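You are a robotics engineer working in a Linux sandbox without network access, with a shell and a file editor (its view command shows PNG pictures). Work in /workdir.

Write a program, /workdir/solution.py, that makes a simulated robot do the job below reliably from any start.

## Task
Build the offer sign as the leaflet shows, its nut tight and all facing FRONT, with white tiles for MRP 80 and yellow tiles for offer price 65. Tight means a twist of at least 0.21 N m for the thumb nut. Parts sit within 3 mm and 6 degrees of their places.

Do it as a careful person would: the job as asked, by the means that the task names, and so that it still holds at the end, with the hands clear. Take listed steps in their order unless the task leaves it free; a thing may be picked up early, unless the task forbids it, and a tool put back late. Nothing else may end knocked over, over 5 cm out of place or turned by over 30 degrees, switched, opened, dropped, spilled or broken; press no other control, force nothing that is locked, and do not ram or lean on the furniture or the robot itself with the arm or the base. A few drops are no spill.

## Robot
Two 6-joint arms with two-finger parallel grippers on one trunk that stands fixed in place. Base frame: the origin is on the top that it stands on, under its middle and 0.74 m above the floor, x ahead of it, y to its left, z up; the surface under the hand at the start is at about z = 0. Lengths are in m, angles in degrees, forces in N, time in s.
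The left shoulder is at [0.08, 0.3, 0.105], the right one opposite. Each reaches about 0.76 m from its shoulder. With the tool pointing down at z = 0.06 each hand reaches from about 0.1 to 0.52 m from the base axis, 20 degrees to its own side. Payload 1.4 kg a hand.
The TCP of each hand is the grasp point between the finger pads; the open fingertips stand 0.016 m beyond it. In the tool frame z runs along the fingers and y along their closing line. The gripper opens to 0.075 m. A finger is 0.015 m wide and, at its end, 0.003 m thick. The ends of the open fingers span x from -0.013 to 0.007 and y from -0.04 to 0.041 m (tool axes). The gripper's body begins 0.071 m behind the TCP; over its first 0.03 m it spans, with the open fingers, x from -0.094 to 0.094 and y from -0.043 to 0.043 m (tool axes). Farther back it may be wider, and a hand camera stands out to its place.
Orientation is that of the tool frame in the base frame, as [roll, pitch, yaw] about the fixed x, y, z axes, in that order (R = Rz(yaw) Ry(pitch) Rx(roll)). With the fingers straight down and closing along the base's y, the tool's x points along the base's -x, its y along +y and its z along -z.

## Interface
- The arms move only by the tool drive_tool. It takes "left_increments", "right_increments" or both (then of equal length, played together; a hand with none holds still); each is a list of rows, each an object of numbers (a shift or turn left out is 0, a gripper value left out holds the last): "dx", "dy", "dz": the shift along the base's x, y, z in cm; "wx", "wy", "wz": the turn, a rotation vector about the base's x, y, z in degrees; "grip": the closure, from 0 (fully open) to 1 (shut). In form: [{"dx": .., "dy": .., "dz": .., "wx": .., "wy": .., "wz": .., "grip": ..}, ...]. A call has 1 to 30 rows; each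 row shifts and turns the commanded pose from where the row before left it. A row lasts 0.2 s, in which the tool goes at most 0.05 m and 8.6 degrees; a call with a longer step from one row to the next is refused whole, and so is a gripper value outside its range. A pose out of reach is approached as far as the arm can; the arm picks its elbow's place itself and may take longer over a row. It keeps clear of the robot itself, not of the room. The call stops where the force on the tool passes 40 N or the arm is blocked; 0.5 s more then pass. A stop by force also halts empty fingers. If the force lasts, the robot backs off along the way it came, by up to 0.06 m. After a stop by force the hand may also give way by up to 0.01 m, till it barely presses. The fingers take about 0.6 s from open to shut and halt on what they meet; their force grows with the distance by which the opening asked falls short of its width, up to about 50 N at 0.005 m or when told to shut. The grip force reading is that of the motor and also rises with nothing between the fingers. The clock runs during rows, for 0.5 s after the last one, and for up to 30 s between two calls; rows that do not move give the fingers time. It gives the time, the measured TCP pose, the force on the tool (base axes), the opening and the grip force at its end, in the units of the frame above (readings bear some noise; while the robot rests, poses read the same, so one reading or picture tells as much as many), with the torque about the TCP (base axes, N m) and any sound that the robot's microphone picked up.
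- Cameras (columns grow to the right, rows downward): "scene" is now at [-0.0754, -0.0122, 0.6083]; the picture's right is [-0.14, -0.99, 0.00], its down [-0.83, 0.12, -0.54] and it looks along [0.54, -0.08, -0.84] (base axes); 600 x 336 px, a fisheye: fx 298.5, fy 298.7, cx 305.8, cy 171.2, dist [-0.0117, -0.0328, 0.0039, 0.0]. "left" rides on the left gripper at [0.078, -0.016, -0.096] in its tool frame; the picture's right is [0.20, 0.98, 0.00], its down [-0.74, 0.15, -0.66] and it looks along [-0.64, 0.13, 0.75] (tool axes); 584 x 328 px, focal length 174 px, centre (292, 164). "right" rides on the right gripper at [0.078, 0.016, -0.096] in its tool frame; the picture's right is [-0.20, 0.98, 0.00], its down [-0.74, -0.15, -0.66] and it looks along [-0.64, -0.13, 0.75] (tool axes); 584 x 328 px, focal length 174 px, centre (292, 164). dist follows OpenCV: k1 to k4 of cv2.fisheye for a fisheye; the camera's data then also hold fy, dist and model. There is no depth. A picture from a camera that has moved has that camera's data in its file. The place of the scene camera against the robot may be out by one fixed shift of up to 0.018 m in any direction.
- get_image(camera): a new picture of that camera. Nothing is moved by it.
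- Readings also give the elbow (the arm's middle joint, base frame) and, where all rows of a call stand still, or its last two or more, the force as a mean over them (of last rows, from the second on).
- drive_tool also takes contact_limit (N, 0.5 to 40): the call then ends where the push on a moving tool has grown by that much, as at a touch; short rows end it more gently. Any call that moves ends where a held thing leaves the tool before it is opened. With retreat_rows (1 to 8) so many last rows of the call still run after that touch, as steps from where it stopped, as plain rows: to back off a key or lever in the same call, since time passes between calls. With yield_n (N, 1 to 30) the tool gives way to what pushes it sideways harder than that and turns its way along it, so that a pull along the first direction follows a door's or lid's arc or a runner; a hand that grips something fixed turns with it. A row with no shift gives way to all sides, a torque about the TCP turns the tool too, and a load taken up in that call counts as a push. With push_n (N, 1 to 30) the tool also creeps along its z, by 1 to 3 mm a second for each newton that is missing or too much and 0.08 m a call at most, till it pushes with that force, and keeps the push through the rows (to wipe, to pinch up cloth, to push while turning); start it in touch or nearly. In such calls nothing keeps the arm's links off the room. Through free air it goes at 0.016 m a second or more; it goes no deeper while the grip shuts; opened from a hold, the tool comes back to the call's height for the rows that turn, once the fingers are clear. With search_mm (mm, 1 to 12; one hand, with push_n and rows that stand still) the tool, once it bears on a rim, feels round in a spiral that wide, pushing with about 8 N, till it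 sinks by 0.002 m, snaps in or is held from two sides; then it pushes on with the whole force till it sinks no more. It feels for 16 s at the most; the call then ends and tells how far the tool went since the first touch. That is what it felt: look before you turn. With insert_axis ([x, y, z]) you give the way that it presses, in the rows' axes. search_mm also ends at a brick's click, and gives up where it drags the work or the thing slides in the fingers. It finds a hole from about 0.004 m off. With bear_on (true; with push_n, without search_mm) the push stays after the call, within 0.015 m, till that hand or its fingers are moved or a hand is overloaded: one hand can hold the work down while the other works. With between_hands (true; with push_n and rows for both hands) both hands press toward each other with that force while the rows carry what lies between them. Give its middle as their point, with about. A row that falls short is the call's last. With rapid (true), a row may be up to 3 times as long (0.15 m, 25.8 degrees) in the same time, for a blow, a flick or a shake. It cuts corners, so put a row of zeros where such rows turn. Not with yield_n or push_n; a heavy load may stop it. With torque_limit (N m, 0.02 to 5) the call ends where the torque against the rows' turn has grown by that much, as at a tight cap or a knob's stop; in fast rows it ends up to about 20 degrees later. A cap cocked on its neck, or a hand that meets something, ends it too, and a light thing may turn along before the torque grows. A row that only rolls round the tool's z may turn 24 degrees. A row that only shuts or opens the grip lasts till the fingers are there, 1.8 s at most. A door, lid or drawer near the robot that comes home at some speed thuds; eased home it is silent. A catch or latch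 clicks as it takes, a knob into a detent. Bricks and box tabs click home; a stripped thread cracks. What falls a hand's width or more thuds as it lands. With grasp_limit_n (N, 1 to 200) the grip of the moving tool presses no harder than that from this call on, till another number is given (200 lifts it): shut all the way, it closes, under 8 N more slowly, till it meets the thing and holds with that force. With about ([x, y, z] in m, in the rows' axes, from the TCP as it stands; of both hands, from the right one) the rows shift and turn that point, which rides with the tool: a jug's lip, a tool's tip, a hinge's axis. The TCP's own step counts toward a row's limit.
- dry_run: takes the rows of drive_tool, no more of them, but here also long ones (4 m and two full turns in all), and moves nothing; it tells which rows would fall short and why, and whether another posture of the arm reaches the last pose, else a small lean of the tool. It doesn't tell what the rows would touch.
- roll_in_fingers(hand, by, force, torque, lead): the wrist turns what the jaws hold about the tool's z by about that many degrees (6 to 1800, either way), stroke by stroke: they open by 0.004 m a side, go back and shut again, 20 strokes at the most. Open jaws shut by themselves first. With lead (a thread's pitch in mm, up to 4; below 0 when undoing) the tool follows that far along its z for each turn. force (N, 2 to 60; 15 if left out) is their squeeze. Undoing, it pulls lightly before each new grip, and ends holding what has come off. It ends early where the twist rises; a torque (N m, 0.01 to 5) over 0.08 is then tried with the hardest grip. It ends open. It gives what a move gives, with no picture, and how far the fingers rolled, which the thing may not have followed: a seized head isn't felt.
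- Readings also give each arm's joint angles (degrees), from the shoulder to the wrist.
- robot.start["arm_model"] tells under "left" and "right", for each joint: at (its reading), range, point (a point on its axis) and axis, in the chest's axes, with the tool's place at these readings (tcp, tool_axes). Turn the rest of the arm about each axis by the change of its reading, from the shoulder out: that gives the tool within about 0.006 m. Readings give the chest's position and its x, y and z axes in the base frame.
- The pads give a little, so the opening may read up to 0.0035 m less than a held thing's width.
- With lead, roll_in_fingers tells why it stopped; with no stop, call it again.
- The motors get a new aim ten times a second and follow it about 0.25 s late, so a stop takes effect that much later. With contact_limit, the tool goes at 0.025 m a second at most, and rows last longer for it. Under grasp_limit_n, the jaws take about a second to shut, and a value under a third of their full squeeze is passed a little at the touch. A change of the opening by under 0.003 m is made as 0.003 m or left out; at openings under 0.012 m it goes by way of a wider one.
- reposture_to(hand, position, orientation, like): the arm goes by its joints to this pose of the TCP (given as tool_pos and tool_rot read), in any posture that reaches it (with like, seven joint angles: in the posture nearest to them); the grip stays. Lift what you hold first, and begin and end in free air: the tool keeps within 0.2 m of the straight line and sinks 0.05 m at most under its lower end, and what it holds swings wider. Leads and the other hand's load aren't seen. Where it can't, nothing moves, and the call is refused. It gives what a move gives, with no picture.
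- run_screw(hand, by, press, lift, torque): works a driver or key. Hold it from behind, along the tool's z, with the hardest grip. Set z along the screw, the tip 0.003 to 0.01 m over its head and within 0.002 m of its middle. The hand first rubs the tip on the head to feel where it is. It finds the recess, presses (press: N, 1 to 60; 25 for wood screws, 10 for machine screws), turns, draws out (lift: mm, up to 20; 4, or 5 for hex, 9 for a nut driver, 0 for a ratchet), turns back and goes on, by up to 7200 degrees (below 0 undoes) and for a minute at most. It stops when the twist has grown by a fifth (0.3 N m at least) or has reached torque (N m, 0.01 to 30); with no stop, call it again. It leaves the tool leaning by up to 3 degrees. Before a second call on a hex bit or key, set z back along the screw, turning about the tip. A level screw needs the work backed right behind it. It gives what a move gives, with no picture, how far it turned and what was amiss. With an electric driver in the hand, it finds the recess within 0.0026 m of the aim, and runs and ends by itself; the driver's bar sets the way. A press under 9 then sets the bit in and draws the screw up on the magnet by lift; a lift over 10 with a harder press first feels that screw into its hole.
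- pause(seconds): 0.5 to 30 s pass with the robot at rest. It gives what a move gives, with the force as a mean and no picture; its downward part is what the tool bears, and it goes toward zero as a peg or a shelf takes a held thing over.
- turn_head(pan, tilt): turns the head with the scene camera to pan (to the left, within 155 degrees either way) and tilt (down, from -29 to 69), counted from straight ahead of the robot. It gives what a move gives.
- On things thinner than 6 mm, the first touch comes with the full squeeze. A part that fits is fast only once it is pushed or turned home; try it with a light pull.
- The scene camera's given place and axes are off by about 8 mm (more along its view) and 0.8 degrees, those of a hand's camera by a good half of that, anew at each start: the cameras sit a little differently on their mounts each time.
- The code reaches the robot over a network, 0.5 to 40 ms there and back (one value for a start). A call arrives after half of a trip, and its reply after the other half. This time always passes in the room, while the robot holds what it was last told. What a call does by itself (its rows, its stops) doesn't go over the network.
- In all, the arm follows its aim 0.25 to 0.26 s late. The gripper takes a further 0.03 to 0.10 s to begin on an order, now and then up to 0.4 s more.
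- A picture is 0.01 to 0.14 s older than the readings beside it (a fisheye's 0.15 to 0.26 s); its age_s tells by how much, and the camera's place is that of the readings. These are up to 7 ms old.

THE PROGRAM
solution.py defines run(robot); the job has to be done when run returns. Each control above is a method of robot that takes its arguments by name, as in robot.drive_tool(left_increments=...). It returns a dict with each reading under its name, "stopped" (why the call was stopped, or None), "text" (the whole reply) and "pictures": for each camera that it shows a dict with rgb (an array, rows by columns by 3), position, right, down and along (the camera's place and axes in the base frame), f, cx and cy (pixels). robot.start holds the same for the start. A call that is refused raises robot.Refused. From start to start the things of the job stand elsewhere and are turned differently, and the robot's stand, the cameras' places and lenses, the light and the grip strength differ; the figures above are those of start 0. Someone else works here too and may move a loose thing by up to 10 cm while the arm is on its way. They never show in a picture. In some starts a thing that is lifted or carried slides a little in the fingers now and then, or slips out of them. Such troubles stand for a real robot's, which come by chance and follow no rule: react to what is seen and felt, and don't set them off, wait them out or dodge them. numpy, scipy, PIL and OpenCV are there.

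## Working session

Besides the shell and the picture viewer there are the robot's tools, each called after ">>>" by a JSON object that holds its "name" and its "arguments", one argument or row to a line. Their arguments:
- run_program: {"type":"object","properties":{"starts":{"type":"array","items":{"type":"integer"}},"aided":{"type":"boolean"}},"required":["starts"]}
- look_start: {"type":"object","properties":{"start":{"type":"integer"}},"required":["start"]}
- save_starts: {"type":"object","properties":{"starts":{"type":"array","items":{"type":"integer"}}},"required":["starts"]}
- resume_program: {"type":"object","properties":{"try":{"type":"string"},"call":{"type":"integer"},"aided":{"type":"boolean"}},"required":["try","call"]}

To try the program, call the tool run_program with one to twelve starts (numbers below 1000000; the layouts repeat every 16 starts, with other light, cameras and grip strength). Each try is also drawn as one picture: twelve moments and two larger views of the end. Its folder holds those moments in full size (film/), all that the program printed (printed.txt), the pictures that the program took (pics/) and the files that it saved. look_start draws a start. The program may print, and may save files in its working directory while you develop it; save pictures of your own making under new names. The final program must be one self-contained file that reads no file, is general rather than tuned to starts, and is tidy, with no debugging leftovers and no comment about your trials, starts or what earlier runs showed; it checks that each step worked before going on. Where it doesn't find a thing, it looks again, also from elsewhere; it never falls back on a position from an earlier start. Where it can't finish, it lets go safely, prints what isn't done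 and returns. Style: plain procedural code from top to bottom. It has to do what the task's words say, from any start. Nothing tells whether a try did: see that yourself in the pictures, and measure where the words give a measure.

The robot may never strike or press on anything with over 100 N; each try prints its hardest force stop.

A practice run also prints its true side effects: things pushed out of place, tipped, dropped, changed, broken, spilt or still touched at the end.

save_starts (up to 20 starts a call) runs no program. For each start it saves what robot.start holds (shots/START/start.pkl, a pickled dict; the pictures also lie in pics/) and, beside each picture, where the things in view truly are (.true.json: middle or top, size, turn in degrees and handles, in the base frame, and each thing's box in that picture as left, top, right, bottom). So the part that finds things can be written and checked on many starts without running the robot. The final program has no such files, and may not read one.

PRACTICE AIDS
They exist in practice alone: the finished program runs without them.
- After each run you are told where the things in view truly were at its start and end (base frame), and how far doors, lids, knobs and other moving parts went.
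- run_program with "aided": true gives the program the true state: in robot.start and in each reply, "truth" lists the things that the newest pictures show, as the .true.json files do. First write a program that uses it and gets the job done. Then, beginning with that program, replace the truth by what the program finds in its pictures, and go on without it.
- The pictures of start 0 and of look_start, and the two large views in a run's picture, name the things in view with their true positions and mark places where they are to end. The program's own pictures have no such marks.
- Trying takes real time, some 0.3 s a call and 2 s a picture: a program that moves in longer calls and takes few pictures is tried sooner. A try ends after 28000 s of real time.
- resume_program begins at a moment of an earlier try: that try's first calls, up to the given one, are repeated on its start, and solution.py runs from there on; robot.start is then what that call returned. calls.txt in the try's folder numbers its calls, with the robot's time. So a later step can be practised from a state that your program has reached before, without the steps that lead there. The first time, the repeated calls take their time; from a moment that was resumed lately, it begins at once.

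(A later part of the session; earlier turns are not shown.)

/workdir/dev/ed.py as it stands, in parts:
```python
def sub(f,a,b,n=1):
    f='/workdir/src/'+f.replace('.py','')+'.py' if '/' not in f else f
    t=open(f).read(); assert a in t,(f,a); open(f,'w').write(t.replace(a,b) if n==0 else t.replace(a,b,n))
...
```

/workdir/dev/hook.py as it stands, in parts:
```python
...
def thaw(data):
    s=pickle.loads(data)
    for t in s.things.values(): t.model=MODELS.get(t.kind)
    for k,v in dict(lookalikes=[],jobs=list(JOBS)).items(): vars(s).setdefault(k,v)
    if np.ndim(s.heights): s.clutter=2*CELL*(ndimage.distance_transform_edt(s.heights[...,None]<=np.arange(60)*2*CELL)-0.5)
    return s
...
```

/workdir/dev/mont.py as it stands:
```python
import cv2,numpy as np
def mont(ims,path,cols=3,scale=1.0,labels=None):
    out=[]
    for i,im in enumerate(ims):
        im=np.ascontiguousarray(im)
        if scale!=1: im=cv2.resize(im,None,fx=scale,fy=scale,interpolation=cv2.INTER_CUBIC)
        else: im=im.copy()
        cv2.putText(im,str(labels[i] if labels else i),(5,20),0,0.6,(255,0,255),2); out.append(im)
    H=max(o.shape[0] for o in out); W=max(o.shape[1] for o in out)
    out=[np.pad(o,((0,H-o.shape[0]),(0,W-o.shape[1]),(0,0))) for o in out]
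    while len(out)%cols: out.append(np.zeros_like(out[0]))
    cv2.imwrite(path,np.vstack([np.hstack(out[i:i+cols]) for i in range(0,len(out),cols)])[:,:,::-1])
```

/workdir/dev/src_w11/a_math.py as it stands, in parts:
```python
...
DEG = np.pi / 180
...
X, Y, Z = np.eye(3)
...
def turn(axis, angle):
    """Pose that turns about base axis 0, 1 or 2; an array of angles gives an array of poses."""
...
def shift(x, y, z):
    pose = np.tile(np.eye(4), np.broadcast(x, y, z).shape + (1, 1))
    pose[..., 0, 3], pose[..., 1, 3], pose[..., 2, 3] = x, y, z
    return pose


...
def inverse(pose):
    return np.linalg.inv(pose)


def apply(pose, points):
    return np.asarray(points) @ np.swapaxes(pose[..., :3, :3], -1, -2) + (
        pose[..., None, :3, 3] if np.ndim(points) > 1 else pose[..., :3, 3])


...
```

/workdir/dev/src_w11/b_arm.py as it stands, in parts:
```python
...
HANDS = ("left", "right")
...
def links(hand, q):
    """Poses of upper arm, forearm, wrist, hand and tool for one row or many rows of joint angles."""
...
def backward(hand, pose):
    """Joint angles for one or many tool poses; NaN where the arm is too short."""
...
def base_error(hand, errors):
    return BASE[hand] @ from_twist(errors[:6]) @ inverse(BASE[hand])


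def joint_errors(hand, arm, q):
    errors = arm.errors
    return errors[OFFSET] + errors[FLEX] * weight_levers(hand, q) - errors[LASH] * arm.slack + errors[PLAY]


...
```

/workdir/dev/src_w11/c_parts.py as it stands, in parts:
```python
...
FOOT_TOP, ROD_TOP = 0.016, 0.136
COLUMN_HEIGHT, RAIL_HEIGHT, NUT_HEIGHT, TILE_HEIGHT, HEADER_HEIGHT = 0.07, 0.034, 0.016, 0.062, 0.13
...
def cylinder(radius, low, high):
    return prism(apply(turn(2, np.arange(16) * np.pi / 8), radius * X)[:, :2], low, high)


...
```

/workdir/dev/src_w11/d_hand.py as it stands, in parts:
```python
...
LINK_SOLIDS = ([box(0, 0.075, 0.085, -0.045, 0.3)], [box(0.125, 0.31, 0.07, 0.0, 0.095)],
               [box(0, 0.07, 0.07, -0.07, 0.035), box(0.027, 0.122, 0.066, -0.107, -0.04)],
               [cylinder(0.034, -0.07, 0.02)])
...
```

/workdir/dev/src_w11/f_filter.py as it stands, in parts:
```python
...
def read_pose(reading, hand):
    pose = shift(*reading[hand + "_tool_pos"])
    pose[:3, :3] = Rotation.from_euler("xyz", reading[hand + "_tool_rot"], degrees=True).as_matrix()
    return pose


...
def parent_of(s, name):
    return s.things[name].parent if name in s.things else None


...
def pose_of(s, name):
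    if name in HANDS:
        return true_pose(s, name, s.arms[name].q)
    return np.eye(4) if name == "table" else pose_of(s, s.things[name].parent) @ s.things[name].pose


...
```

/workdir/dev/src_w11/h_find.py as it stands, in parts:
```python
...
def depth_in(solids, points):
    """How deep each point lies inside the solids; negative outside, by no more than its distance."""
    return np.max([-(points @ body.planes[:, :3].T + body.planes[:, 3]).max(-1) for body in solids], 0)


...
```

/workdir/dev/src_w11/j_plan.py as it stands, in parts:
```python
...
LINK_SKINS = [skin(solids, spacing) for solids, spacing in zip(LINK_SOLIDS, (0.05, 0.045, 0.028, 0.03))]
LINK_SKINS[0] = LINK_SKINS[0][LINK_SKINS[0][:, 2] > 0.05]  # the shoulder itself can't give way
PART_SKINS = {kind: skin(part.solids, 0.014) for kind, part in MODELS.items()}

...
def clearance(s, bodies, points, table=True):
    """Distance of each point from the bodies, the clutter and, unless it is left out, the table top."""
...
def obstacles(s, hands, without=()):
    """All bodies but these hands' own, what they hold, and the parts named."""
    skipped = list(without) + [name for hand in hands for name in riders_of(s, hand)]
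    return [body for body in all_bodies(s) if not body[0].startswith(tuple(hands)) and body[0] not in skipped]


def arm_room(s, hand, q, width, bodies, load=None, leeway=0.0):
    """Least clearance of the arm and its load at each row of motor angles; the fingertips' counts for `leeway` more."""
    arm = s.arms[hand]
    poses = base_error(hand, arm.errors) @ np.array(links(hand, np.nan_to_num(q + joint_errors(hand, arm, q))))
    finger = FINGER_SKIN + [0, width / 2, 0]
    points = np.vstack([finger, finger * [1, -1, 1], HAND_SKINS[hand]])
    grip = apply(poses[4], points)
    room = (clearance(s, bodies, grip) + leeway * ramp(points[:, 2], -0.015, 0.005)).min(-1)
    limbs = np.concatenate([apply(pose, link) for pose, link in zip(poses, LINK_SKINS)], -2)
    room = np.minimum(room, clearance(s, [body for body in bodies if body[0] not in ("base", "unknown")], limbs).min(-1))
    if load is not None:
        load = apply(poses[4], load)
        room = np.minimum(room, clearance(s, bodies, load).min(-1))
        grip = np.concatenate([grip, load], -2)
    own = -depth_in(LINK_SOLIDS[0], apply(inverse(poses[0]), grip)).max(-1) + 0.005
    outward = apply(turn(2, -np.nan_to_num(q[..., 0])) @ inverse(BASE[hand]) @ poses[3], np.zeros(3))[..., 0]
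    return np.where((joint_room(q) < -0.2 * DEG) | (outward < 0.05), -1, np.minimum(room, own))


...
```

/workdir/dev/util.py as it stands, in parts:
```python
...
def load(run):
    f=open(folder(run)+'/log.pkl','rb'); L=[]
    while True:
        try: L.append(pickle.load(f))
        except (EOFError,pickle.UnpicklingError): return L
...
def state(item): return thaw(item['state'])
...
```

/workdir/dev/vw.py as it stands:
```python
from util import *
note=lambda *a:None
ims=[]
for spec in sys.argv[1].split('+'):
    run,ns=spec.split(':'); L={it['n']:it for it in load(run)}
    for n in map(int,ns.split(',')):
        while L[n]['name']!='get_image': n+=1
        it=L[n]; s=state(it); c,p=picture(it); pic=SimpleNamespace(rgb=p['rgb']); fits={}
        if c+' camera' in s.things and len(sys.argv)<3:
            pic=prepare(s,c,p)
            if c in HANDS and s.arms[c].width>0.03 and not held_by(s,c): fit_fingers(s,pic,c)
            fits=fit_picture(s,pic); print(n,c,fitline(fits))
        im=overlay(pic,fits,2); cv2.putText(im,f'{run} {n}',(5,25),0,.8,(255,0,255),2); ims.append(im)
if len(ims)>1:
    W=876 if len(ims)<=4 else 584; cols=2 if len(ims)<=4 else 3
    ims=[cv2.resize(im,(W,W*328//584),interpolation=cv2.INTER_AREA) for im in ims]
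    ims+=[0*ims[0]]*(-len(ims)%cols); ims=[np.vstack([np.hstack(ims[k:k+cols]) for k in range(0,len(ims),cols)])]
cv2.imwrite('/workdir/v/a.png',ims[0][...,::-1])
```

```bash
cd /workdir && cat src/b_arm.py src/d_hand.py
```

```text
from a_math import *
# ---------------------------------------------------------------- arms
# Joints of both arms: azimuth, shoulder, elbow, wrist pitch, wrist lean, roll.

HANDS = ("left", "right")
SIDE = {"left": 1, "right": -1}
OTHER = {"left": "right", "right": "left"}
BASE = {hand: shift(0.06, 0.3 * SIDE[hand], 0.105) for hand in HANDS}
SHOULDER, UPPER_ARM, FOREARM, WRIST = 0.02, 0.264, (0.245, 0.06), 0.074
DOWN = np.diag([-1.0, 1.0, -1.0, 1.0])
TOOL = DOWN @ shift(0.044, 0, 0.1663)
JOINT_LOW = np.array([-120, -50, 12, -80, -70, -117]) * DEG
JOINT_HIGH = np.array([120, 100, 150, 87.3, 70, 117]) * DEG
STICTION = np.array([0.33, 0.8, 0.72, 0.8, 0.52, 0.48]) * DEG

# An arm's errors: base twist, joint offsets, flex under its weight, backlash, play left by the last move.
ARM_SPREAD = np.r_[np.array([10, 4, 2]) * MM, np.array([0.3, 0.4, 0.3, 0.6, 0.6, 0.6, 3, 3, 3]) * DEG,
                   np.array([0, 0.8, 1, 3, 4, 2]) * DEG, [0.08 * DEG] * 6, [0.1 * DEG] * 6]
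ARM_MEAN = np.r_[np.zeros(3), np.array([0, -0.7, 0, 0, 0, 0, 0, 0, 0]) * DEG,
                 np.array([0, 0.8, 1, 3.8, 5, 1]) * DEG, np.array([0.14, 0.05, 0.03, 0.05, 0.08, 0.05]) * DEG, np.zeros(6)]
OFFSET, FLEX, LASH, PLAY = (slice(k, k + 6) for k in (6, 12, 18, 24))


def links(hand, q):
    """Poses of upper arm, forearm, wrist, hand and tool for one row or many rows of joint angles."""
    q = np.moveaxis(q, -1, 0)
    upper = BASE[hand] @ turn(2, q[0]) @ shift(SHOULDER, 0, 0) @ turn(1, q[1])
    fore = upper @ shift(0, 0, UPPER_ARM) @ turn(1, q[2] - np.pi / 2)
    wrist = fore @ shift(FOREARM[0], 0, FOREARM[1]) @ turn(1, q[3] - np.pi / 2)
    stem = wrist @ shift(0, 0, -WRIST) @ turn(0, -q[4])
    return upper, fore, wrist, stem, stem @ turn(2, -q[5]) @ TOOL


def forward(hand, q):
    return links(hand, q)[-1]


def backward(hand, pose):
    """Joint angles for one or many tool poses; NaN where the arm is too short."""
    stem = inverse(BASE[hand]) @ pose @ inverse(TOOL)
    x, y, z = np.moveaxis(stem[..., :3, 3], -1, 0)
    azimuth = np.arctan2(y, x)
    axes = turn(2, -azimuth) @ stem
    pitch = np.arctan2(axes[..., 0, 2], axes[..., 2, 2])
    out, up = np.hypot(x, y) - SHOULDER + WRIST * np.sin(pitch), z + WRIST * np.cos(pitch)
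    length = np.hypot(*FOREARM)
    cosine = (out ** 2 + up ** 2 - UPPER_ARM ** 2 - length ** 2) / (2 * UPPER_ARM * length)
    bend = np.arccos(np.where(np.abs(cosine) < 1, cosine, np.nan))
    shoulder = np.arctan2(out, up) - np.arctan2(length * np.sin(bend), UPPER_ARM + length * np.cos(bend))
    elbow = bend + np.arctan2(FOREARM[1], FOREARM[0])
    return np.stack([azimuth, shoulder, elbow, pitch + np.pi - shoulder - elbow,
                     np.arcsin(np.clip(axes[..., 1, 2], -1, 1)), np.arctan2(-axes[..., 1, 0], axes[..., 1, 1])], -1)


def joint_room(q):
    """Least distance of any joint from its end, negative beyond it."""
    return np.nan_to_num(np.minimum(q - JOINT_LOW, JOINT_HIGH - q).min(-1), nan=-1.0)


def weight_levers(hand, q):
    """Lever arms with which the arm's weight loads each joint."""
    upper, fore, wrist, stem, tool = links(hand, q)
    middle = apply(tool, [-0.03, 0, -0.12])
    levers = [np.zeros(middle.shape[:-1])]
    for link, axis, sign in ((upper, 1, 1), (fore, 1, 1), (wrist, 1, 1), (stem, 0, -1), (stem, 2, -1)):
        levers.append(sign * np.cross(link[..., :3, axis], middle - link[..., :3, 3])[..., 2] * -1)
    forearm = 0.125 * np.cos(q[..., 1] + q[..., 2] - 104 * DEG)
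    levers[1] = levers[1] + forearm + 0.16 * np.sin(q[..., 1])
    levers[2] = levers[2] + forearm
    return np.stack(levers, -1)


def base_error(hand, errors):
    return BASE[hand] @ from_twist(errors[:6]) @ inverse(BASE[hand])


def joint_errors(hand, arm, q):
    errors = arm.errors
    return errors[OFFSET] + errors[FLEX] * weight_levers(hand, q) - errors[LASH] * arm.slack + errors[PLAY]


def true_pose(s, hand, q):
    """Where the tool truly is when the motors read q."""
    arm = s.arms[hand]
    return base_error(hand, arm.errors) @ forward(hand, q + joint_errors(hand, arm, q))


def motor_angles(s, hand, pose):
    """What the motors read when the tool truly is at the pose."""
    arm = s.arms[hand]
    q = backward(hand, inverse(base_error(hand, arm.errors)) @ pose)
    return q - joint_errors(hand, arm, q)


def joint_twists(hand, q):
    """Twist of the tool, in its own frame, for a turn of each joint."""
    upper, fore, wrist, stem, tool = links(hand, q)
    to_tool = inverse(tool)
    joints = ((BASE[hand], 5, 1), (upper, 4, 1), (fore, 4, 1), (wrist, 4, 1), (stem, 3, -1), (stem, 5, -1))
    return np.stack([sign * adjoint(to_tool @ link)[:, axis] for link, axis, sign in joints], 1)

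from c_parts import *
# ---------------------------------------------------------------- the robot's own shape

OPEN = 0.075
# A finger is a tapering plate; its corners are given in the tool's frame with its pad on y = 0.
FINGER_OUTER = np.array([[6.85, 3, 11], [7.36, 6.98, -13.2], [7.48, 22.6, -51]]) * MM
FINGER_FAR = np.array([[-5.69, -0.56, 13.9], [-52.4, 2.06, -39]]) * MM
FINGER_TIP = np.array([[7, 0, 16], [7, 3, 16], [-7, 0, 16], [-7, 3, 16]]) * MM
FINGER_WAIST = np.array([[7.5, 0, -13], [7.5, 7, -13], [-31, 0, -13], [-31, 7, -13]]) * MM
FINGER_ROOT = np.array([[9, 0, -68], [9, 29, -68], [-80, 0, -68], [-80, 29, -68]]) * MM
BODY = solid([[x, y, z] for x in (-0.094, 0.008) for y in (-0.05, 0.05) for z in (-0.066, -0.1)])
LINK_SOLIDS = ([box(0, 0.075, 0.085, -0.045, 0.3)], [box(0.125, 0.31, 0.07, 0.0, 0.095)],
               [box(0, 0.07, 0.07, -0.07, 0.035), box(0.027, 0.122, 0.066, -0.107, -0.04)],
               [cylinder(0.034, -0.07, 0.02)])
MOUNTINGS = [("pole", np.eye(4), [cylinder(0.056, 0, 0.05)]), ("scene camera", np.eye(4), [box(-0.005, 0.07, 0.07, 0, 0.5)])]
MOUNTINGS += [("base", BASE[hand], [cylinder(0.06, -0.105, 0), box(0, 0.08, 0.21, -0.105, -0.095)]) for hand in HANDS]


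def camera_solids(hand):
    """The hand's camera and the stalk that it sits on."""
    middle = np.array([0.083, -0.017 * SIDE[hand], -0.102])
    cube = np.array([[x, y, z] for x in (-1, 1) for y in (-1, 1) for z in (-1, 1)])
    return [solid(middle + 0.02 * cube), solid(np.vstack([middle + 0.007 * cube, [-0.02, 0, -0.125] + 0.007 * cube]))]


def finger_model(side):
    """The finger on that side of the tool's y, with the edges that the hand's own camera sees."""
    flip, dark, edges = np.array([1, side, 1]), (DARK, DARK), []
    for a, b, left, right, count in ((FINGER_OUTER[1], FINGER_OUTER[0], X, Y + 0.2 * Z, 8),
                                     (FINGER_OUTER[2], FINGER_OUTER[1], X, Y + 0.4 * Z, 16),
                                     (FINGER_FAR[0], FINGER_FAR[1], -Y, Z - X, 20)):
        start, end = (a, b)[::side]
        edges += line(start * flip, end * flip, left * flip, right * flip, dark, count)
    halves = ((FINGER_TIP, FINGER_WAIST), (FINGER_WAIST, FINGER_ROOT))
    return model(edges, [solid(np.vstack(half) * flip) for half in halves], creases=False)


FINGERS = {side: finger_model(side) for side in (-1, 1)}
CAMERA_SOLIDS = {hand: camera_solids(hand) for hand in HANDS}
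```

```bash
cd /workdir/dev && cat > t25.py <<'EOF'
from util import *
import util
util.note=lambda *a:None
L=load('34/71'); D={it['n']:it for it in L}
it=[i for i in L if i['state'] and i['n']>=223][0]; s=state(it)
for n in ('stand','header','rack','foot','rail','nut','column'): print(n,parent_of(s,n),np.round(1000*pose_of(s,n)[:3,3]),np.round(np.degrees(np.arctan2(pose_of(s,n)[1,0],pose_of(s,n)[0,0]))))
for t in D[223]['reply'].get('truth',[]): print(t)
q=np.array([-2.62,42.01,35.78,83.42,7.52,-33.67])*DEG
hand='left'; arm=s.arms[hand]
poses = base_error(hand, arm.errors) @ np.array(links(hand, q + joint_errors(hand, arm, q)))
for k in range(4):
    pts=apply(poses[k],LINK_SKINS[k])
    for b in obstacles(s,[hand]):
        r=clearance(SimpleNamespace(clutter=None),[b],pts,table=False)
        if r.min()<0.039: print(k,b[0],r.min(),pts[r.argmin()])
    r=clearance(s,[],pts,table=False); print(k,'clutter',r.min(),pts[r.argmin()])
EOF
python t25.py; ls ../runs/034_start71/film; python vw.py 34/71:223,201 x
```

```text
stand table [276. 276.   0.] 0.0
header stand [275. 276.   6.] 0.0
rack table [ 219. -189.   -0.] -90.0
foot table [174.  35.  -0.] -21.0
rail left [341. 464. 276.] 28.0
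nut table [324. 102.   0.] -4.0
column table [375. -38.   0.] -0.0
{'name': 'sign foot', 'centre': [0.182, 0.035, 0.068], 'size': [0.16, 0.11, 0.136], 'yaw': -21.0, 'tilt': 0, 'foot_top_z': [0.0, 0.136]}
{'name': 'sign column', 'centre': [0.382, -0.04, 0.035], 'size': [0.026, 0.026, 0.07], 'yaw': -171.0, 'tilt': 0, 'foot_top_z': [0.0, 0.07]}
{'name': 'price rail', 'centre': [0.339, 0.455, 0.287], 'size': [0.276, 0.028, 0.034], 'yaw': 28.0, 'tilt': 48, 'foot_top_z': [0.173, 0.4]}
{'name': 'zero tile', 'centre': [0.19, -0.14, 0.037], 'size': [0.036, 0.012, 0.062], 'yaw': -90.0, 'tilt': 0, 'foot_top_z': [0.006, 0.068]}
{'name': 'eight tile', 'centre': [0.19, -0.24, 0.037], 'size': [0.036, 0.012, 0.062], 'yaw': -90.0, 'tilt': 0, 'foot_top_z': [0.006, 0.068]}
{'name': 'five tile', 'centre': [0.26, -0.14, 0.037], 'size': [0.036, 0.012, 0.062], 'yaw': -90.0, 'tilt': 0, 'foot_top_z': [0.006, 0.068]}
{'name': 'six tile', 'centre': [0.26, -0.19, 0.037], 'size': [0.036, 0.012, 0.062], 'yaw': -90.0, 'tilt': 0, 'foot_top_z': [0.006, 0.068]}
{'name': 'header board', 'centre': [0.285, 0.278, 0.071], 'size': [0.264, 0.012, 0.13], 'yaw': 0.0, 'tilt': 4, 'foot_top_z': [0.006, 0.136]}
{'name': 'thumb nut', 'centre': [0.332, 0.1, 0.008], 'size': [0.032, 0.032, 0.016], 'yaw': -11.0, 'tilt': 0, 'foot_top_z': [0.0, 0.016]}
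{'name': 'rose soap carton', 'centre': [0.321, 0.51, 0.043], 'size': [0.055, 0.028, 0.085], 'yaw': -93.0, 'tilt': 0, 'foot_top_z': [0.0, 0.085]}
{'name': 'flush block carton', 'centre': [0.399, 0.51, 0.035], 'size': [0.055, 0.036, 0.07], 'yaw': -88.0, 'tilt': 0, 'foot_top_z': [0.0, 0.07]}
{'name': 'moth ball carton', 'centre': [0.243, 0.51, 0.037], 'size': [0.055, 0.03, 0.074], 'yaw': -89.0, 'tilt': 0, 'foot_top_z': [0.0, 0.074]}
{'name': 'oats carton', 'centre': [0.295, -0.525, 0.02], 'size': [0.13, 0.055, 0.04], 'yaw': -87.0, 'tilt': 0, 'foot_top_z': [0.0, 0.04]}
{'name': 'rose soap carton', 'centre': [0.321, 0.605, 0.043], 'size': [0.055, 0.028, 0.085], 'yaw': -88.0, 'tilt': 0, 'foot_top_z': [0.0, 0.085]}
{'name': 'flush block carton', 'centre': [0.399, 0.605, 0.035], 'size': [0.055, 0.036, 0.07], 'yaw': -92.0, 'tilt': 0, 'foot_top_z': [0.0, 0.07]}
{'name': 'air freshener carton', 'centre': [0.165, 0.51, 0.039], 'size': [0.055, 0.032, 0.078], 'yaw': -86.0, 'tilt': 0, 'foot_top_z': [0.0, 0.078]}
0 header 0.014535012692112662 [0.15 0.3  0.13]
0 base 0.03392553533149874 [0.15 0.3  0.13]
0 clutter 0.04 [0.25 0.25 0.35]
1 clutter 0.04 [0.23 0.25 0.29]
2 clutter 0.04 [0.47 0.24 0.33]
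3 clutter 0.04 [0.56 0.27 0.28]
00_0s.png
01_49s.png
02_121s.png
03_213s.png
04_366s.png
05_466s.png
06_548s.png
07_751s.png
08_1003s.png
09_1172s.png
10_1294s.png
11_1488s.png
```

View /workdir/v/a.png

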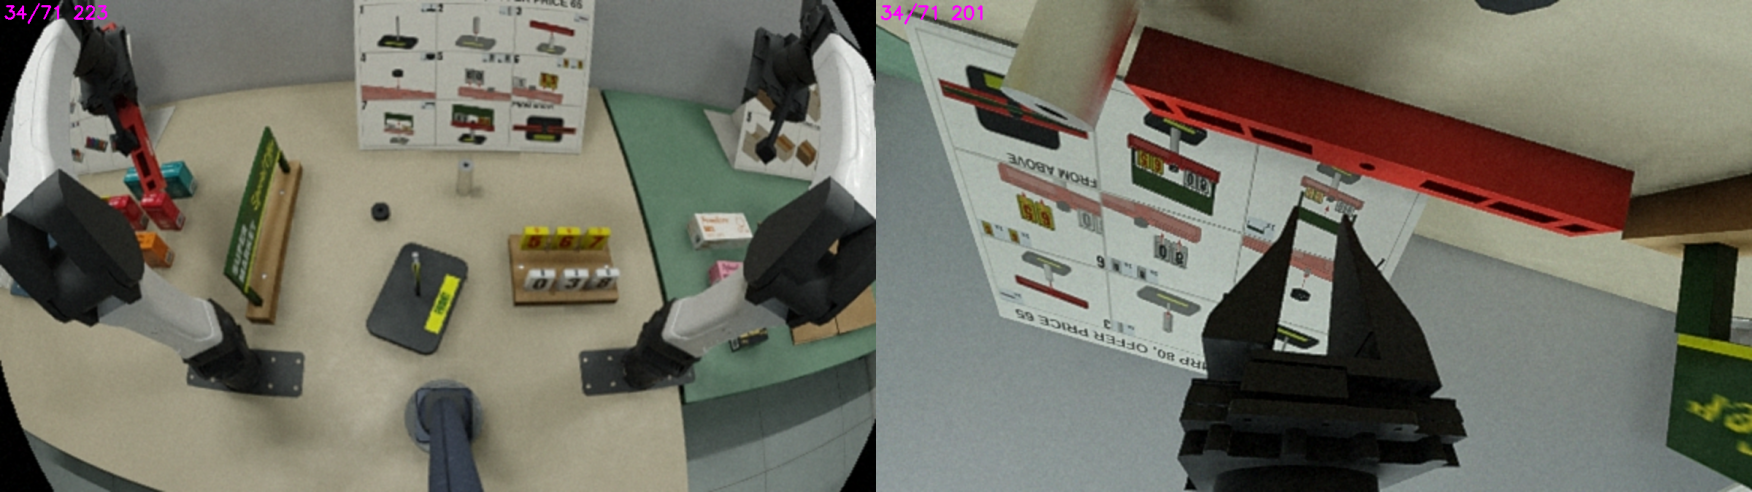

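```bash
cd /workdir/dev && grep -l "leant on" ../runs/*/log.pkl; cat > t26.py <<'EOF'
from util import *
import util
util.note=lambda *a:None
top=np.c_[np.linspace(-.132,.132,23),np.zeros(23),np.full(23,HEADER_HEIGHT)]
for f in sorted(glob.glob('/workdir/runs/03[024]_start*')):
    run=f.split('/')[-1]; L=load(run[:3]+'/'+run.split('start')[1]); s=None; best={}
    for it in L:
        if it['state']: st=it['state']; s=None; continue
        r=it['reply']
        if 'left_tool_pos' not in r: continue
        try: st
        except NameError: continue
        if s is None: s=thaw(st)
        if 'header' not in s.things or parent_of(s,'header')!='stand': continue
        P=apply(pose_of(s,'header'),top)
        for hand in HANDS:
            q=backward(hand,read_pose(r,hand)); arm=s.arms[hand]
            poses = base_error(hand, arm.errors) @ np.array(links(hand, q + joint_errors(hand, arm, q)))
            for k in range(4):
                loc=apply(inverse(poses[k]),P); d=-depth_in(LINK_SOLIDS[k],loc)
                if d.min()<best.get(k,(.015,))[0]: best[k]=(d.min(),it['n'],hand,np.round(1000*loc[d.argmin()]),np.round(q[:2]/DEG))
    del st
    for k,b in best.items(): print(run,k,'%.1f'%(1000*b[0]),*b[1:])
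EOF
python t26.py; grep -n "def depth_in" -A8 ../src/*.py
```

```text
../runs/034_start71/log.pkl
../src/h_find.py:84:def depth_in(solids, points):
../src/h_find.py-85-    """How deep each point lies inside the solids; negative outside, by no more than its distance."""
../src/h_find.py-86-    return np.max([-(points @ body.planes[:, :3].T + body.planes[:, 3]).max(-1) for body in solids], 0)
../src/h_find.py-87-
../src/h_find.py-88-
../src/h_find.py-89-def find(s, pic, name, near=None):
../src/h_find.py-90-    """The best fit of a part on the table, anywhere or near its last pose; None if the picture shows none."""
../src/h_find.py-91-    eye, best, best_score = pose_of(s, pic.camera), None, LEAST_LIKENESS.get(name, 0.5)
../src/h_find.py-92-    bodies = [body for body in all_bodies(s) if body[0] not in riders_of(s, name) + [name]]Traceback (most recent call last):
  File "/workdir/dev/t26.py", line 6, in <module>
    run=f.split('/')[-1]; L=load(run[:3]+'/'+run.split('start')[1]); s=None; best={}
                            ~~~~^^^^^^^^^^^^^^^^^^^^^^^^^^^^^^^^^^^
  File "/workdir/dev/util.py", line 18, in load
    f=open(folder(run)+'/log.pkl','rb'); L=[]
FileNotFoundError: [Errno 2] No such file or directory: '/workdir/runs/030_start0/log.pkl'
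```

```bash
cd /workdir/dev && ls ../runs/*/log.pkl | cut -d/ -f3 | tr '\n' ' '; sed -i "s#glob.glob('/workdir/runs/03\[024\]_start\*')#[os.path.dirname(g) for g in glob.glob('/workdir/runs/03*/log.pkl')]#" t26.py; python t26.py
```

```text
004_start0 005_start8 006_start12 007_start10 008_start5 008_start9 009_start5 010_start10 011_start0 012_start3 013_start3 014_start3 015_start3 016_start3 017_start3 018_start16 018_start17 018_start18 018_start19 019_start20 019_start21 019_start22 019_start23 019_start24 019_start25 019_start26 019_start27 019_start28 019_start29 019_start30 019_start31 020_start1 020_start12 020_start13 022_start1 022_start12 022_start13 023_start0 023_start1 023_start12 023_start13 023_start2 023_start3 027_start10 027_start11 027_start14 027_start15 027_start17 027_start3 027_start4 027_start5 027_start6 027_start7 027_start8 027_start9 028_start15 028_start18 028_start21 028_start24 028_start25 028_start26 028_start28 028_start3 028_start30 028_start4 028_start6 028_start7 029_start21 029_start25 029_start26 029_start28 029_start30 029_start36 029_start37 029_start38 029_start39 029_start40 029_start41 029_start6 031_start37 031_start38 031_start39 031_start42 031_start43 031_start44 031_start45 031_start6 032_start37 032_start39 032_start44 032_start45 032_start46 032_start47 032_start48 032_start49 032_start50 032_start51 032_start52 032_start6 033_start53 033_start54 033_start55 033_start56 033_start57 033_start58 033_start59 033_start60 033_start61 033_start62 033_start63 033_start64 034_start10 034_start50 034_start51 034_start65 034_start66 034_start67 034_start68 034_start69 034_start70 034_start71 034_start72 034_start73 031_start38 0 3.7 207 left [39. 46. 64.] [-39.  34.]
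031_start39 0 -4.4 199 left [15. 38. 62.] [-37.  46.]
031_start6 0 -1.1 126 left [35. 41. 68.] [-35.  40.]
032_start39 0 -7.8 240 left [30. 28. 59.] [-31.  33.]
032_start44 2 14.6 115 right [  84.  -12. -122.] [71. 48.]
032_start6 0 2.1 138 left [40. 36. 69.] [-32.  38.]
033_start54 0 1.4 59 left [39. 42. 68.] [-35.  38.]
033_start55 0 -5.4 236 left [14. 37. 62.] [-37.  46.]
034_start67 2 9.3 314 right [  97.   42. -104.] [49. 40.]
034_start70 0 1.5 58 left [39. 43. 67.] [-35.  37.]
034_start71 0 -14.2 220 left [ 23. -11.  65.] [-3. 42.]
034_start73 2 14.0 114 right [ 100.   16. -121.] [49. 43.]
```

```bash
cd /workdir/dev && cat > t26.py <<'EOF'
from util import *
import util
util.note=lambda *a:None
top=np.c_[np.linspace(-.132,.132,23),np.zeros(23),np.full(23,HEADER_HEIGHT)]
for f in sorted([os.path.dirname(g) for g in glob.glob('/workdir/runs/0[23]*/log.pkl')]):
    run=f.split('/')[-1]
    if int(run[:3])<27 or int(run.split('start')[1])%16 not in (6,7): continue
    L=load(run[:3]+'/'+run.split('start')[1]); st=None; best=(1,); T=None
    for it in L:
        r=it['reply']
        for t in r.get('truth') or []:
            if t['name']=='header board' and t['centre'][2]<.075: T=shift(*t['centre'][:2],.006)@turn(2,t['yaw']*DEG)
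            elif t['name']=='header board': T=None
        if it['state']: st=it['state']; continue
        if 'left_tool_pos' not in r or T is None: continue
        for hand in HANDS:
            q=backward(hand,read_pose(r,hand)); loc=apply(inverse(links(hand,q)[0]),apply(T,top)); d=np.hypot(loc[:,0],loc[:,1])
            if d.min()<best[0]: best=(d.min(),it['n'],hand,np.round(1000*loc[d.argmin()]),np.round(q[:2]/DEG),q,st)
    try:
        s=thaw(best[6]); hand=best[2]; arm=s.arms[hand]; q=best[5]
        up=base_error(hand, arm.errors) @ links(hand, q + joint_errors(hand, arm, q))[0]; loc=apply(inverse(up),apply(pose_of(s,'header'),top)); d=np.hypot(loc[:,0],loc[:,1])
        print(run,'%.1f'%(1000*best[0]),*best[1:5],'est %.1f'%(1000*d.min()),np.round(1000*loc[d.argmin()]),np.round(1000*arm.errors[:3]))
    except Exception as e: print(run,best[:5],e)
EOF
python t26.py
```

```text
027_start6 (np.float64(0.08178221650969705), 7, 'left', array([ 49., -66.,  32.]), array([30.,  1.])) 'header'
027_start7 (np.float64(0.08207675247301369), 6, 'left', array([ 49., -66.,  31.]), array([30.,  0.])) 'header'
028_start6 46.2 106 left [36. 29. 69.] [-31.  39.] est 51.4 [38. 34. 70.] [-4.  1. -1.]
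028_start7 65.5 365 left [55. 35. 51.] [-35.  19.] est 52.9 [41. 34. 49.] [ 0. -1. -4.]
029_start38 47.5 109 left [34. 33. 68.] [-34.  40.] est 52.7 [37. 38. 70.] [ 2. -1. -1.]
029_start39 45.0 192 left [24. 38. 70.] [-37.  47.] est 38.6 [13. 36. 62.] [ 2. -1. -3.]
029_start6 46.6 112 left [37. 28. 68.] [-31.  38.] est 51.9 [40. 33. 69.] [-5.  2. -0.]
031_start38 53.3 46 left [24. 48. 66.] [-43.  44.] est 60.3 [25. 55. 67.] [-3. -2. -0.]
031_start39 45.5 199 left [25. 38. 70.] [-37.  46.] est 40.8 [15. 38. 62.] [ 3. -2. -3.]
031_start6 48.9 125 left [33. 36. 68.] [-35.  40.] est 54.4 [35. 41. 68.] [-2.  1. -0.]
032_start39 50.7 247 left [47. 20. 65.] [-25.  31.] est 39.3 [33. 21. 59.] [ 5. -4. -3.]
032_start6 47.2 139 left [36. 30. 68.] [-32.  38.] est 53.2 [40. 35. 69.] [-3.  2. -0.]
033_start54 48.8 57 left [27. 40. 68.] [-38.  43.] est 56.0 [30. 47. 70.] [ 6. -1. -0.]
033_start55 45.4 295 left [24. 38. 70.] [-37.  46.] est 39.6 [13. 37. 62.] [ 9. -0. -3.]
034_start70 49.5 56 left [28. 41. 68.] [-38.  42.] est 56.7 [31. 48. 69.] [ 2.  0. -0.]
034_start71 38.5 220 left [ 34. -18.  72.] [-3. 42.] est 25.7 [ 23. -11.  65.] [ 3. -2. -3.]
```

```bash
cd /workdir/dev && python - <<'EOF'
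from ed import *
sub('j_plan','''PART_SKINS = {kind''','''PEAKS = {"header": np.linspace([-0.132, 0, HEADER_HEIGHT], [0.132, 0, HEADER_HEIGHT], 14), "foot": ROD_TOP * Z[None]}
LINK_CORES = [[cylinder(0.036, 0, 0.3)], *LINK_SOLIDS[1:]]  # met with the peaks, which could pass between a skin's points
PART_SKINS = {kind''')
sub('j_plan','''    if load is not None:
        load = apply(poses[4], load)
''','''    peaks = [apply(pose, PEAKS[name]) for name, pose, _ in bodies if name in PEAKS]
    for pose, solids in zip(poses, LINK_CORES) if peaks else ():
        room = np.minimum(room, -depth_in(solids, apply(inverse(pose), np.vstack(peaks))).max(-1))
    if load is not None:
        load = apply(poses[4], load)
''')
EOF
cat ../src/m_site.py
```

```text
from l_hold import *
# ---------------------------------------------------------------- where to build
# The arms reach over the rod only in a narrow ring, and only with the rail pointing roughly their way.

STROKE = 75 * DEG  # the nut is turned from this far to one side to as far to the other
FINGERTIP_RISE = 0.006  # over the nut's underside, while it is turned
NEAR_YAW = 4 * DEG


def level_path(start, end):
    move, angle = (end - start)[:2, 3], wrap(yaw_of(end) - yaw_of(start))
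    t = np.linspace(0, 1, int(max(np.linalg.norm(move) / 0.02, abs(angle) / (10 * DEG))) + 2)
    return shift(t * move[0], t * move[1], 0) @ start @ turn(2, t * angle)


def turned_like(pose, other):
    return shift(*np.moveaxis(pose[..., :3, 3], -1, 0)) @ turn(2, yaw_of(other))


def in_the_way(s, path, berth=0.012):
    skins = {name: skin_of(s, name) for name in LOOSE[1:] if parent_of(s, name) == "table"}
    return [name for name, points in skins.items()
            if depth_in(MODELS["foot"].solids[:1], apply(inverse(path), points * [1, 1, 0] + 0.01 * Z)).max() > -berth]


def keeps_clear(s, path):
    """Whether the foot, along this path, keeps off all that isn't to be moved."""
    room = clearance(s, obstacles(s, HANDS, PARTS[:2] + list(ROUND)), apply(path, PART_SKINS["foot"][::2]), table=False).min(-1)
    return room.min() > min(0.012, room[0] - 0.002)


def as_built(s, site, steps):
    """A copy of the estimate with the foot at the site and the steps done."""
    things = {name: SimpleNamespace(**vars(thing)) for name, thing in s.things.items()}
    things["foot"].pose = site
    for name, parent, seat in steps:
        things[name].parent, things[name].pose = parent, seat
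    return SimpleNamespace(**{**vars(s), "things": things})


def screwing_hand(site):
    return min(HANDS, key=lambda hand: np.linalg.norm((site - BASE[hand])[:2, 3]))


def screwing_poses(nut, angles):
    """Tool poses round the nut, at these angles from the arm's own plane."""
    outward = (nut - BASE[screwing_hand(nut)])[:2, 3]
    return shift(*nut[:3, 3] + (FINGERTIP_RISE + 0.016) * Z) @ turn(2, np.arctan2(outward[1], outward[0]) + angles) @ DOWN


def screwing_margin(s, site):
    hand, strokes = screwing_hand(site), screwing_poses(raised(site, THREAD_START), np.linspace(-STROKE, STROKE, 7))
    margin = joint_margin(motor_angles(s, hand, strokes)).min()
    if margin <= 0:
        return margin
    q = within_reach(s, hand, raised(strokes, np.array([[0], [0.04]])))
    return min(margin, arm_room(s, hand, q, HOLDS["nut"].opening, obstacles(s, HANDS, LOOSE)).min() / 0.015 - 0.4)


def carry_cost(carry):
    return 4 * (1 - carry.margin) ** 2 + 0.2 * (carry.margin - carry.worth) if carry else np.inf


def building_cost(s, site, steps, blocking, budget):
    """What speaks against building at the site: tight margins and extra moves; infinite beyond the budget."""
    t, total = as_built(s, site, steps), 0.0
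    for name, parent, seat in reversed(steps):
        goal, cost = station(t, parent, seat), np.inf
        least = max(1 - np.sqrt(max(budget - total, 0) / 4), 0.1)
        if name not in blocking:
            t.things[name] = s.things[name]
            cost = carry_cost(best_carry(t, name, station_of(t, name), goal, least))
        if name in LOOSE and cost > 0.8:
            cost = min(cost, carry_cost(best_carry(t, name, goal, goal, least)) + 0.6 * (name not in blocking))
        total += cost
        if total == np.inf:
            break
        if name in blocking:
            del t.things[name]
    return total


def choose_site(s, steps):
    """The pose of the foot at which the whole sign is built with least trouble."""
    start, count = pose_of(s, "foot"), 1200
    former = start if s.site is None else s.site
    bases = np.array([BASE[hand] for hand in HANDS])[s.random.integers(2, size=count)]
    sites = bases @ turn(2, s.random.uniform(-1.9, 1.9, count)) @ shift(s.random.uniform(0.18, 0.3, count), 0, -bases[:, 2, 3])
    sites = np.concatenate([[start, former, turned_like(former, start)], turned_like(sites[:250], start),
                            sites[250:] @ turn(2, s.random.uniform(-np.pi, np.pi, count - 250))])
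    sign = as_built(s, np.eye(4), steps)
    points = np.vstack([apply(pose_of(sign, name), PART_SKINS[name][::3]) for name in ("foot", "rail", "header")])
    rooms, options = clearance(s, obstacles(s, [], LOOSE), apply(sites, points), table=False).min(-1), []
    for k in np.flatnonzero(rooms > np.r_[0.005, 0.012, 0.012, np.full(count, 0.018)]):
        path, margin = level_path(start, sites[k]), screwing_margin(s, sites[k])
        if margin > 0 and keeps_clear(s, path):
            angle = abs(wrap(yaw_of(sites[k]) - yaw_of(start)))
            blocking = in_the_way(s, path, 0.012 + 0.015 * (angle > DEG)) if k else []
            effort = (0.4 + 2 * np.linalg.norm((sites[k] - start)[:2, 3])) * (k > 0) + (0.4 + 0.5 * angle) * (angle > DEG)
            options.append((effort + 0.6 * len(blocking) + 3 * (1 - margin) ** 2, k, blocking))
    best, best_cost = None, 14.0
    for effort, k, blocking in sorted(options):
        cost = effort + building_cost(s, sites[k], steps, blocking, best_cost - effort - 1) if effort + 1.3 < best_cost else np.inf
        if cost < best_cost:
            best, best_cost = sites[k], cost
            note("site", k, best, effort, cost, blocking)
    if best is None:
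        raise Setback("there is no place to build the sign")
    return best


# ---------------------------------------------------------------- moving the foot
# It is too heavy to carry. It is slid by its rod, and turned by a push near one end of a long edge.

FOOT_LIFT = 13.5  # newtons of the foot's weight that the hand takes while it slides
STIFFNESS = np.array([80, 80, 80, 10, 10, 10])  # of the joints, N m a radian
PUSH_X, PIVOT_X, EDGE_Y = 0.053, 0.07, 0.0546  # pushed at PUSH_X, the foot turns about a point on the other side
PUSH_GAP = 0.008


def push_table(end, edge):
    """Poses of the shut fingers just off that end of that long edge of the foot."""
    finger, holds, dislikes = FINGER_SKIN + [0, 0.002, 0], [], []
    points = np.vstack([finger, finger * [1, -1, 1], HAND_SKINS["left"], HAND_SKINS["right"]])
    for yaw in np.arange(24) * 15 * DEG:
        for lean in np.array([-24, -12, 0, 12, 24]) * DEG:
            hold = turn(2, yaw) @ turn(1, lean) @ DOWN
            hand = apply(hold, points)
            hand, hold = hand + (0.004 - hand[:, 2].min()) * Z, raised(hold, 0.004 - hand[:, 2].min())
            first = hand[np.argmin(edge * hand[:, 1] + 10 * np.maximum(hand[:, 2] - FOOT_TOP, 0))]
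            move = np.array([end * PUSH_X, edge * (EDGE_Y + PUSH_GAP), first[2]]) - first
            if np.linalg.norm((hand + move)[:, :2], axis=1).min() > 0.03:
                holds.append([shift(*move) @ hold])
                dislikes.append(0.5 * abs(lean))
    return SimpleNamespace(width=0.004, opening=0.004, holds=np.array(holds), dislike=np.array(dislikes),
                           hover=np.full(len(holds), 0.05))


PUSH_HOLDS = {(end, edge): push_table(end, edge) for end in (-1, 1) for edge in (-1, 1)}


def force_lead(hand, q, force):
    """By how much the joints' command has to lead them for the tool to exert the force."""
    return force @ forward(hand, q)[:3, :3] @ joint_twists(hand, q)[:3] / STIFFNESS


def pressing_aim(s, hand, pose, force):
    arm, q = s.arms[hand], motor_angles(s, hand, pose)
    if np.isnan(q).any():
        raise Setback("a pose is out of reach")
    lead = arm.sticks.mean(0) + np.diff(arm.sticks, axis=0)[0] / 2 * np.clip((q - arm.q) / (0.5 * DEG), -1, 1)
    return q + lead + force_lead(hand, q, force)


def ease_off(s, hand):
    arm = s.arms[hand]
    drive(s, hand, [arm.aim + share * (arm.q + arm.sticks.mean(0) - arm.aim) for share in (0.25, 0.5, 0.75)], pace=0.25)


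def best_drag(s, name, kind, path, force=np.zeros(3)):
    """The hand and the hold with most margin all along the path; None if there is none.

    The force, in the part's frame, is what the hand will have to exert.
    """
    bodies, options = obstacles(s, HANDS, [name] + riders_of(s, name)), []
    for hand in HANDS:
        q = motor_angles(s, hand, path[:, None] @ kind.holds[:, 0])
        margins = joint_margin(q).min(0)
        dislike = kind.dislike + np.nan_to_num(np.abs(q[..., 4:]) @ [0.3, 0.06]).max(0)
        dislike = dislike + np.linalg.norm((path - BASE[hand])[:, :2, 3], axis=1).max() * 2
        rows = np.argsort(dislike - margins)[:30]
        rooms = [clear_margin(s, hand, name, station(s, "table", pose), kind, (rows, 0), bodies)
                 for pose in path[[0, len(path) // 2, -1]]]
        for row, margin in zip(rows, np.minimum(margins[rows], np.min(rooms, 0))):
            lead = force_lead(hand, q[-1, row], path[-1, :3, :3] @ force)
            if margin > 0.3 and joint_room(q[-1, row] + lead) > 0:
                worth = margin - dislike[row] - 1.5 * np.abs(lead).max() + s.random.uniform(0, 0.1)
                options.append(SimpleNamespace(worth=worth, hand=hand, kind=kind, path=path, force=force,
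                                               hold=kind.holds[row, 0], hover=kind.hover[row]))
    return max(options, key=lambda drag: drag.worth, default=None)


def take_for_drag(s, name, goal):
    """Grips a part that is to be moved level toward the goal; gives the hand and how far this one hold will do."""
    path = level_path(pose_of(s, name), goal)
    while (drag := best_drag(s, name, DRAG_HOLDS[name], path)) is None:
        if len(path) < 4:
            raise Setback(f"no hand can shift the {name}")
        path = path[:len(path) * 2 // 3]
    note("SLIDE", drag.hand, drag.hold @ DOWN, path[-1])
    approach(s, name, drag.hand, drag.hold, drag.hover, drag.kind.opening)
    grasp(s, name, drag.hand)
    hand_over(s, name, drag.hand)
    return drag.hand, path[-1]


def let_go_of_foot(s):
    pose = on_table(pose_of(s, "foot"))
    let_go(s, "foot", "table", pose, table_spread("foot", pose, 4, 8))


def slide_foot(s, goal):
    """Takes most of the foot's weight by its rod and slides it toward the goal."""
    hand, end = take_for_drag(s, "foot", goal)
    hold, lag, path = relative(s, hand, "foot")[0], np.zeros(3), level_path(pose_of(s, "foot"), end)
    drive(s, hand, [pressing_aim(s, hand, path[0] @ hold, share * FOOT_LIFT * Z) for share in (0.3, 0.6, 0.8, 1)], pace=0.25)
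    for k in [*range(1, len(path) - 1), -1, -1, -1, -1]:
        drive(s, hand, [pressing_aim(s, hand, shift(*lag) @ path[k] @ hold, FOOT_LIFT * Z)], pace=0.25)
        lag += 0.5 * (path[k] - pose_of(s, "foot"))[:3, 3] * [1, 1, 0]
        note("slid", hand, s, k, inverse(path[k]) @ pose_of(s, "foot"), lag * 1e3)
        if np.linalg.norm(lag) > 0.03 or k < 0 and not differs(pose_of(s, "foot"), end, 0.004, 2 * DEG):
            break
    ease_off(s, hand)
    let_go_of_foot(s)
    look(s, hand)
    note("foot", "foot", s, inverse(end) @ pose_of(s, "foot"))


def best_push(s, angle):
    """The push that turns the foot by the angle, or part of it, with least in its way; None if there is none."""
    start, options = pose_of(s, "foot"), []
    for step in {np.clip(angle, -most, most) for most in (40 * DEG, 22 * DEG)}:
        for edge in (-1, 1):
            end = -edge * int(np.sign(angle))
            pivot = shift(-end * PIVOT_X, 0, 0)
            path = start @ pivot @ turn(2, np.linspace(0, step, 9)) @ inverse(pivot)
            if keeps_clear(s, path):
                blocking = in_the_way(s, path, 0.02)
                t = SimpleNamespace(**{**vars(s), "things": {k: v for k, v in s.things.items() if k not in blocking}})
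                push = best_drag(t, "foot", PUSH_HOLDS[end, edge], path, -12.0 * edge * Y)
                if push is not None:
                    push.worth += 3 * abs(step) - 2 * len(blocking) - 10 * np.linalg.norm((path[-1] - s.site)[:2, 3])
                    options.append((push, blocking))
    return max(options, key=lambda option: option[0].worth, default=(None, []))


def push_foot(s, push):
    """Leads the shut fingers along the arc of the pushed edge, pressing harder till the foot follows."""
    hand, inward, force = push.hand, push.force / np.linalg.norm(push.force), 0.0
    note("PUSH", hand, push.hold @ DOWN, inverse(push.path[0]) @ push.path[-1])
    approach(s, "foot", hand, push.hold, push.hover, push.kind.opening)
    path = pose_of(s, "foot") @ inverse(push.path[0]) @ push.path
    tools, done = path @ shift(*(PUSH_GAP + 0.002) * inward) @ push.hold, 0
    stride = np.linalg.norm((tools[1] - tools[0])[:3, 3])
    for _ in range(25):
        k = min(done + int(0.008 / stride) + 1, len(path) - 1)
        normal = path[k, :3, :3] @ inward
        try:
            drive(s, hand, [pressing_aim(s, hand, tools[k], force * normal)], pace=0.25, rest=2)
        except Setback:
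            break
        behind = (tools - pose_of(s, hand))[:, :3, 3] @ normal
        done, force = np.abs(behind).argmin(), force + min(200 * behind[k], 2.5)
        note("pushed", hand, s, k, done, force, (tools[k] - pose_of(s, hand))[:3, 3] * 1e3)
        if behind[-1] < 0.0015 or force > 20:
            break
    ease_off(s, hand)
    enter(s, "foot", "table", path[done], table_spread("foot", path[done], 8, 6))
    line_to(s, hand, raised(shift(*-0.008 * normal) @ pose_of(s, hand), 0.004), pace=0.5)
    line_to(s, hand, raised(pose_of(s, hand), 0.05), pace=0.6, rest=2)
    look(s, hand)
    note("foot", "foot", s, inverse(path[-1]) @ pose_of(s, "foot"))


def turning_spot(s):
    """The spot near the site with most room all round for turning the foot."""
    spots = shift(*np.mgrid[0.2:0.36:0.02, -0.26:0.27:0.02].reshape(2, -1), 0)
    circle = apply(turn(2, np.arange(24) * 15 * DEG), [0.15, 0, 0.01])
    room = clearance(s, obstacles(s, HANDS, LOOSE), apply(spots, circle), table=False).min(-1)
    return spots[np.argmax(room - 0.03 * np.linalg.norm((spots - s.site)[:, :2, 3], axis=1))]


def clear_path(s, steps, blocking, path):
    """Sets the blocking parts aside, off this path of the foot and off its way on to the site."""
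    yard = [("yard", pose, [cylinder(0.09, 0, 0.02)]) for pose in [*path, *level_path(path[-1], s.site)]]
    for k, (name, parent, seat) in enumerate(steps):
        if name in blocking:
            later = as_built(s, s.site, steps[:k])
            set_aside(s, name, later, station(later, parent, seat), yard)
            locate(s, *LOOSE)


def place_foot(s, steps):
    """Chooses where to build and brings the foot there, a push or a slide at a time."""
    s.site = choose_site(s, steps)
    for _ in range(20):
        if foot_is_placed(s):
            return
        foot = pose_of(s, "foot")
        angle = wrap(yaw_of(s.site) - yaw_of(foot))
        push, blocking = best_push(s, angle) if abs(angle) > NEAR_YAW else (None, [])
        path = level_path(foot, turned_like(turning_spot(s) if abs(angle) > NEAR_YAW else s.site, foot))
        if push is None and not (differs(foot, path[-1], 0.008, 1) and keeps_clear(s, path)):
            break
        if push is None:
            blocking = in_the_way(s, path)
        if blocking:
            clear_path(s, steps, blocking, push.path if push else path)
        elif push:
            push_foot(s, push)
        else:
            slide_foot(s, path[-1])
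        locate(s, *LOOSE)
        if not blocking and not differs(pose_of(s, "foot"), s.site, 1, 3 * NEAR_YAW):
            s.site = choose_site(s, steps)
    raise Setback("the foot stays short of its place")


def foot_is_placed(s):
    return s.site is not None and not differs(pose_of(s, "foot"), s.site, 0.008, NEAR_YAW)
```

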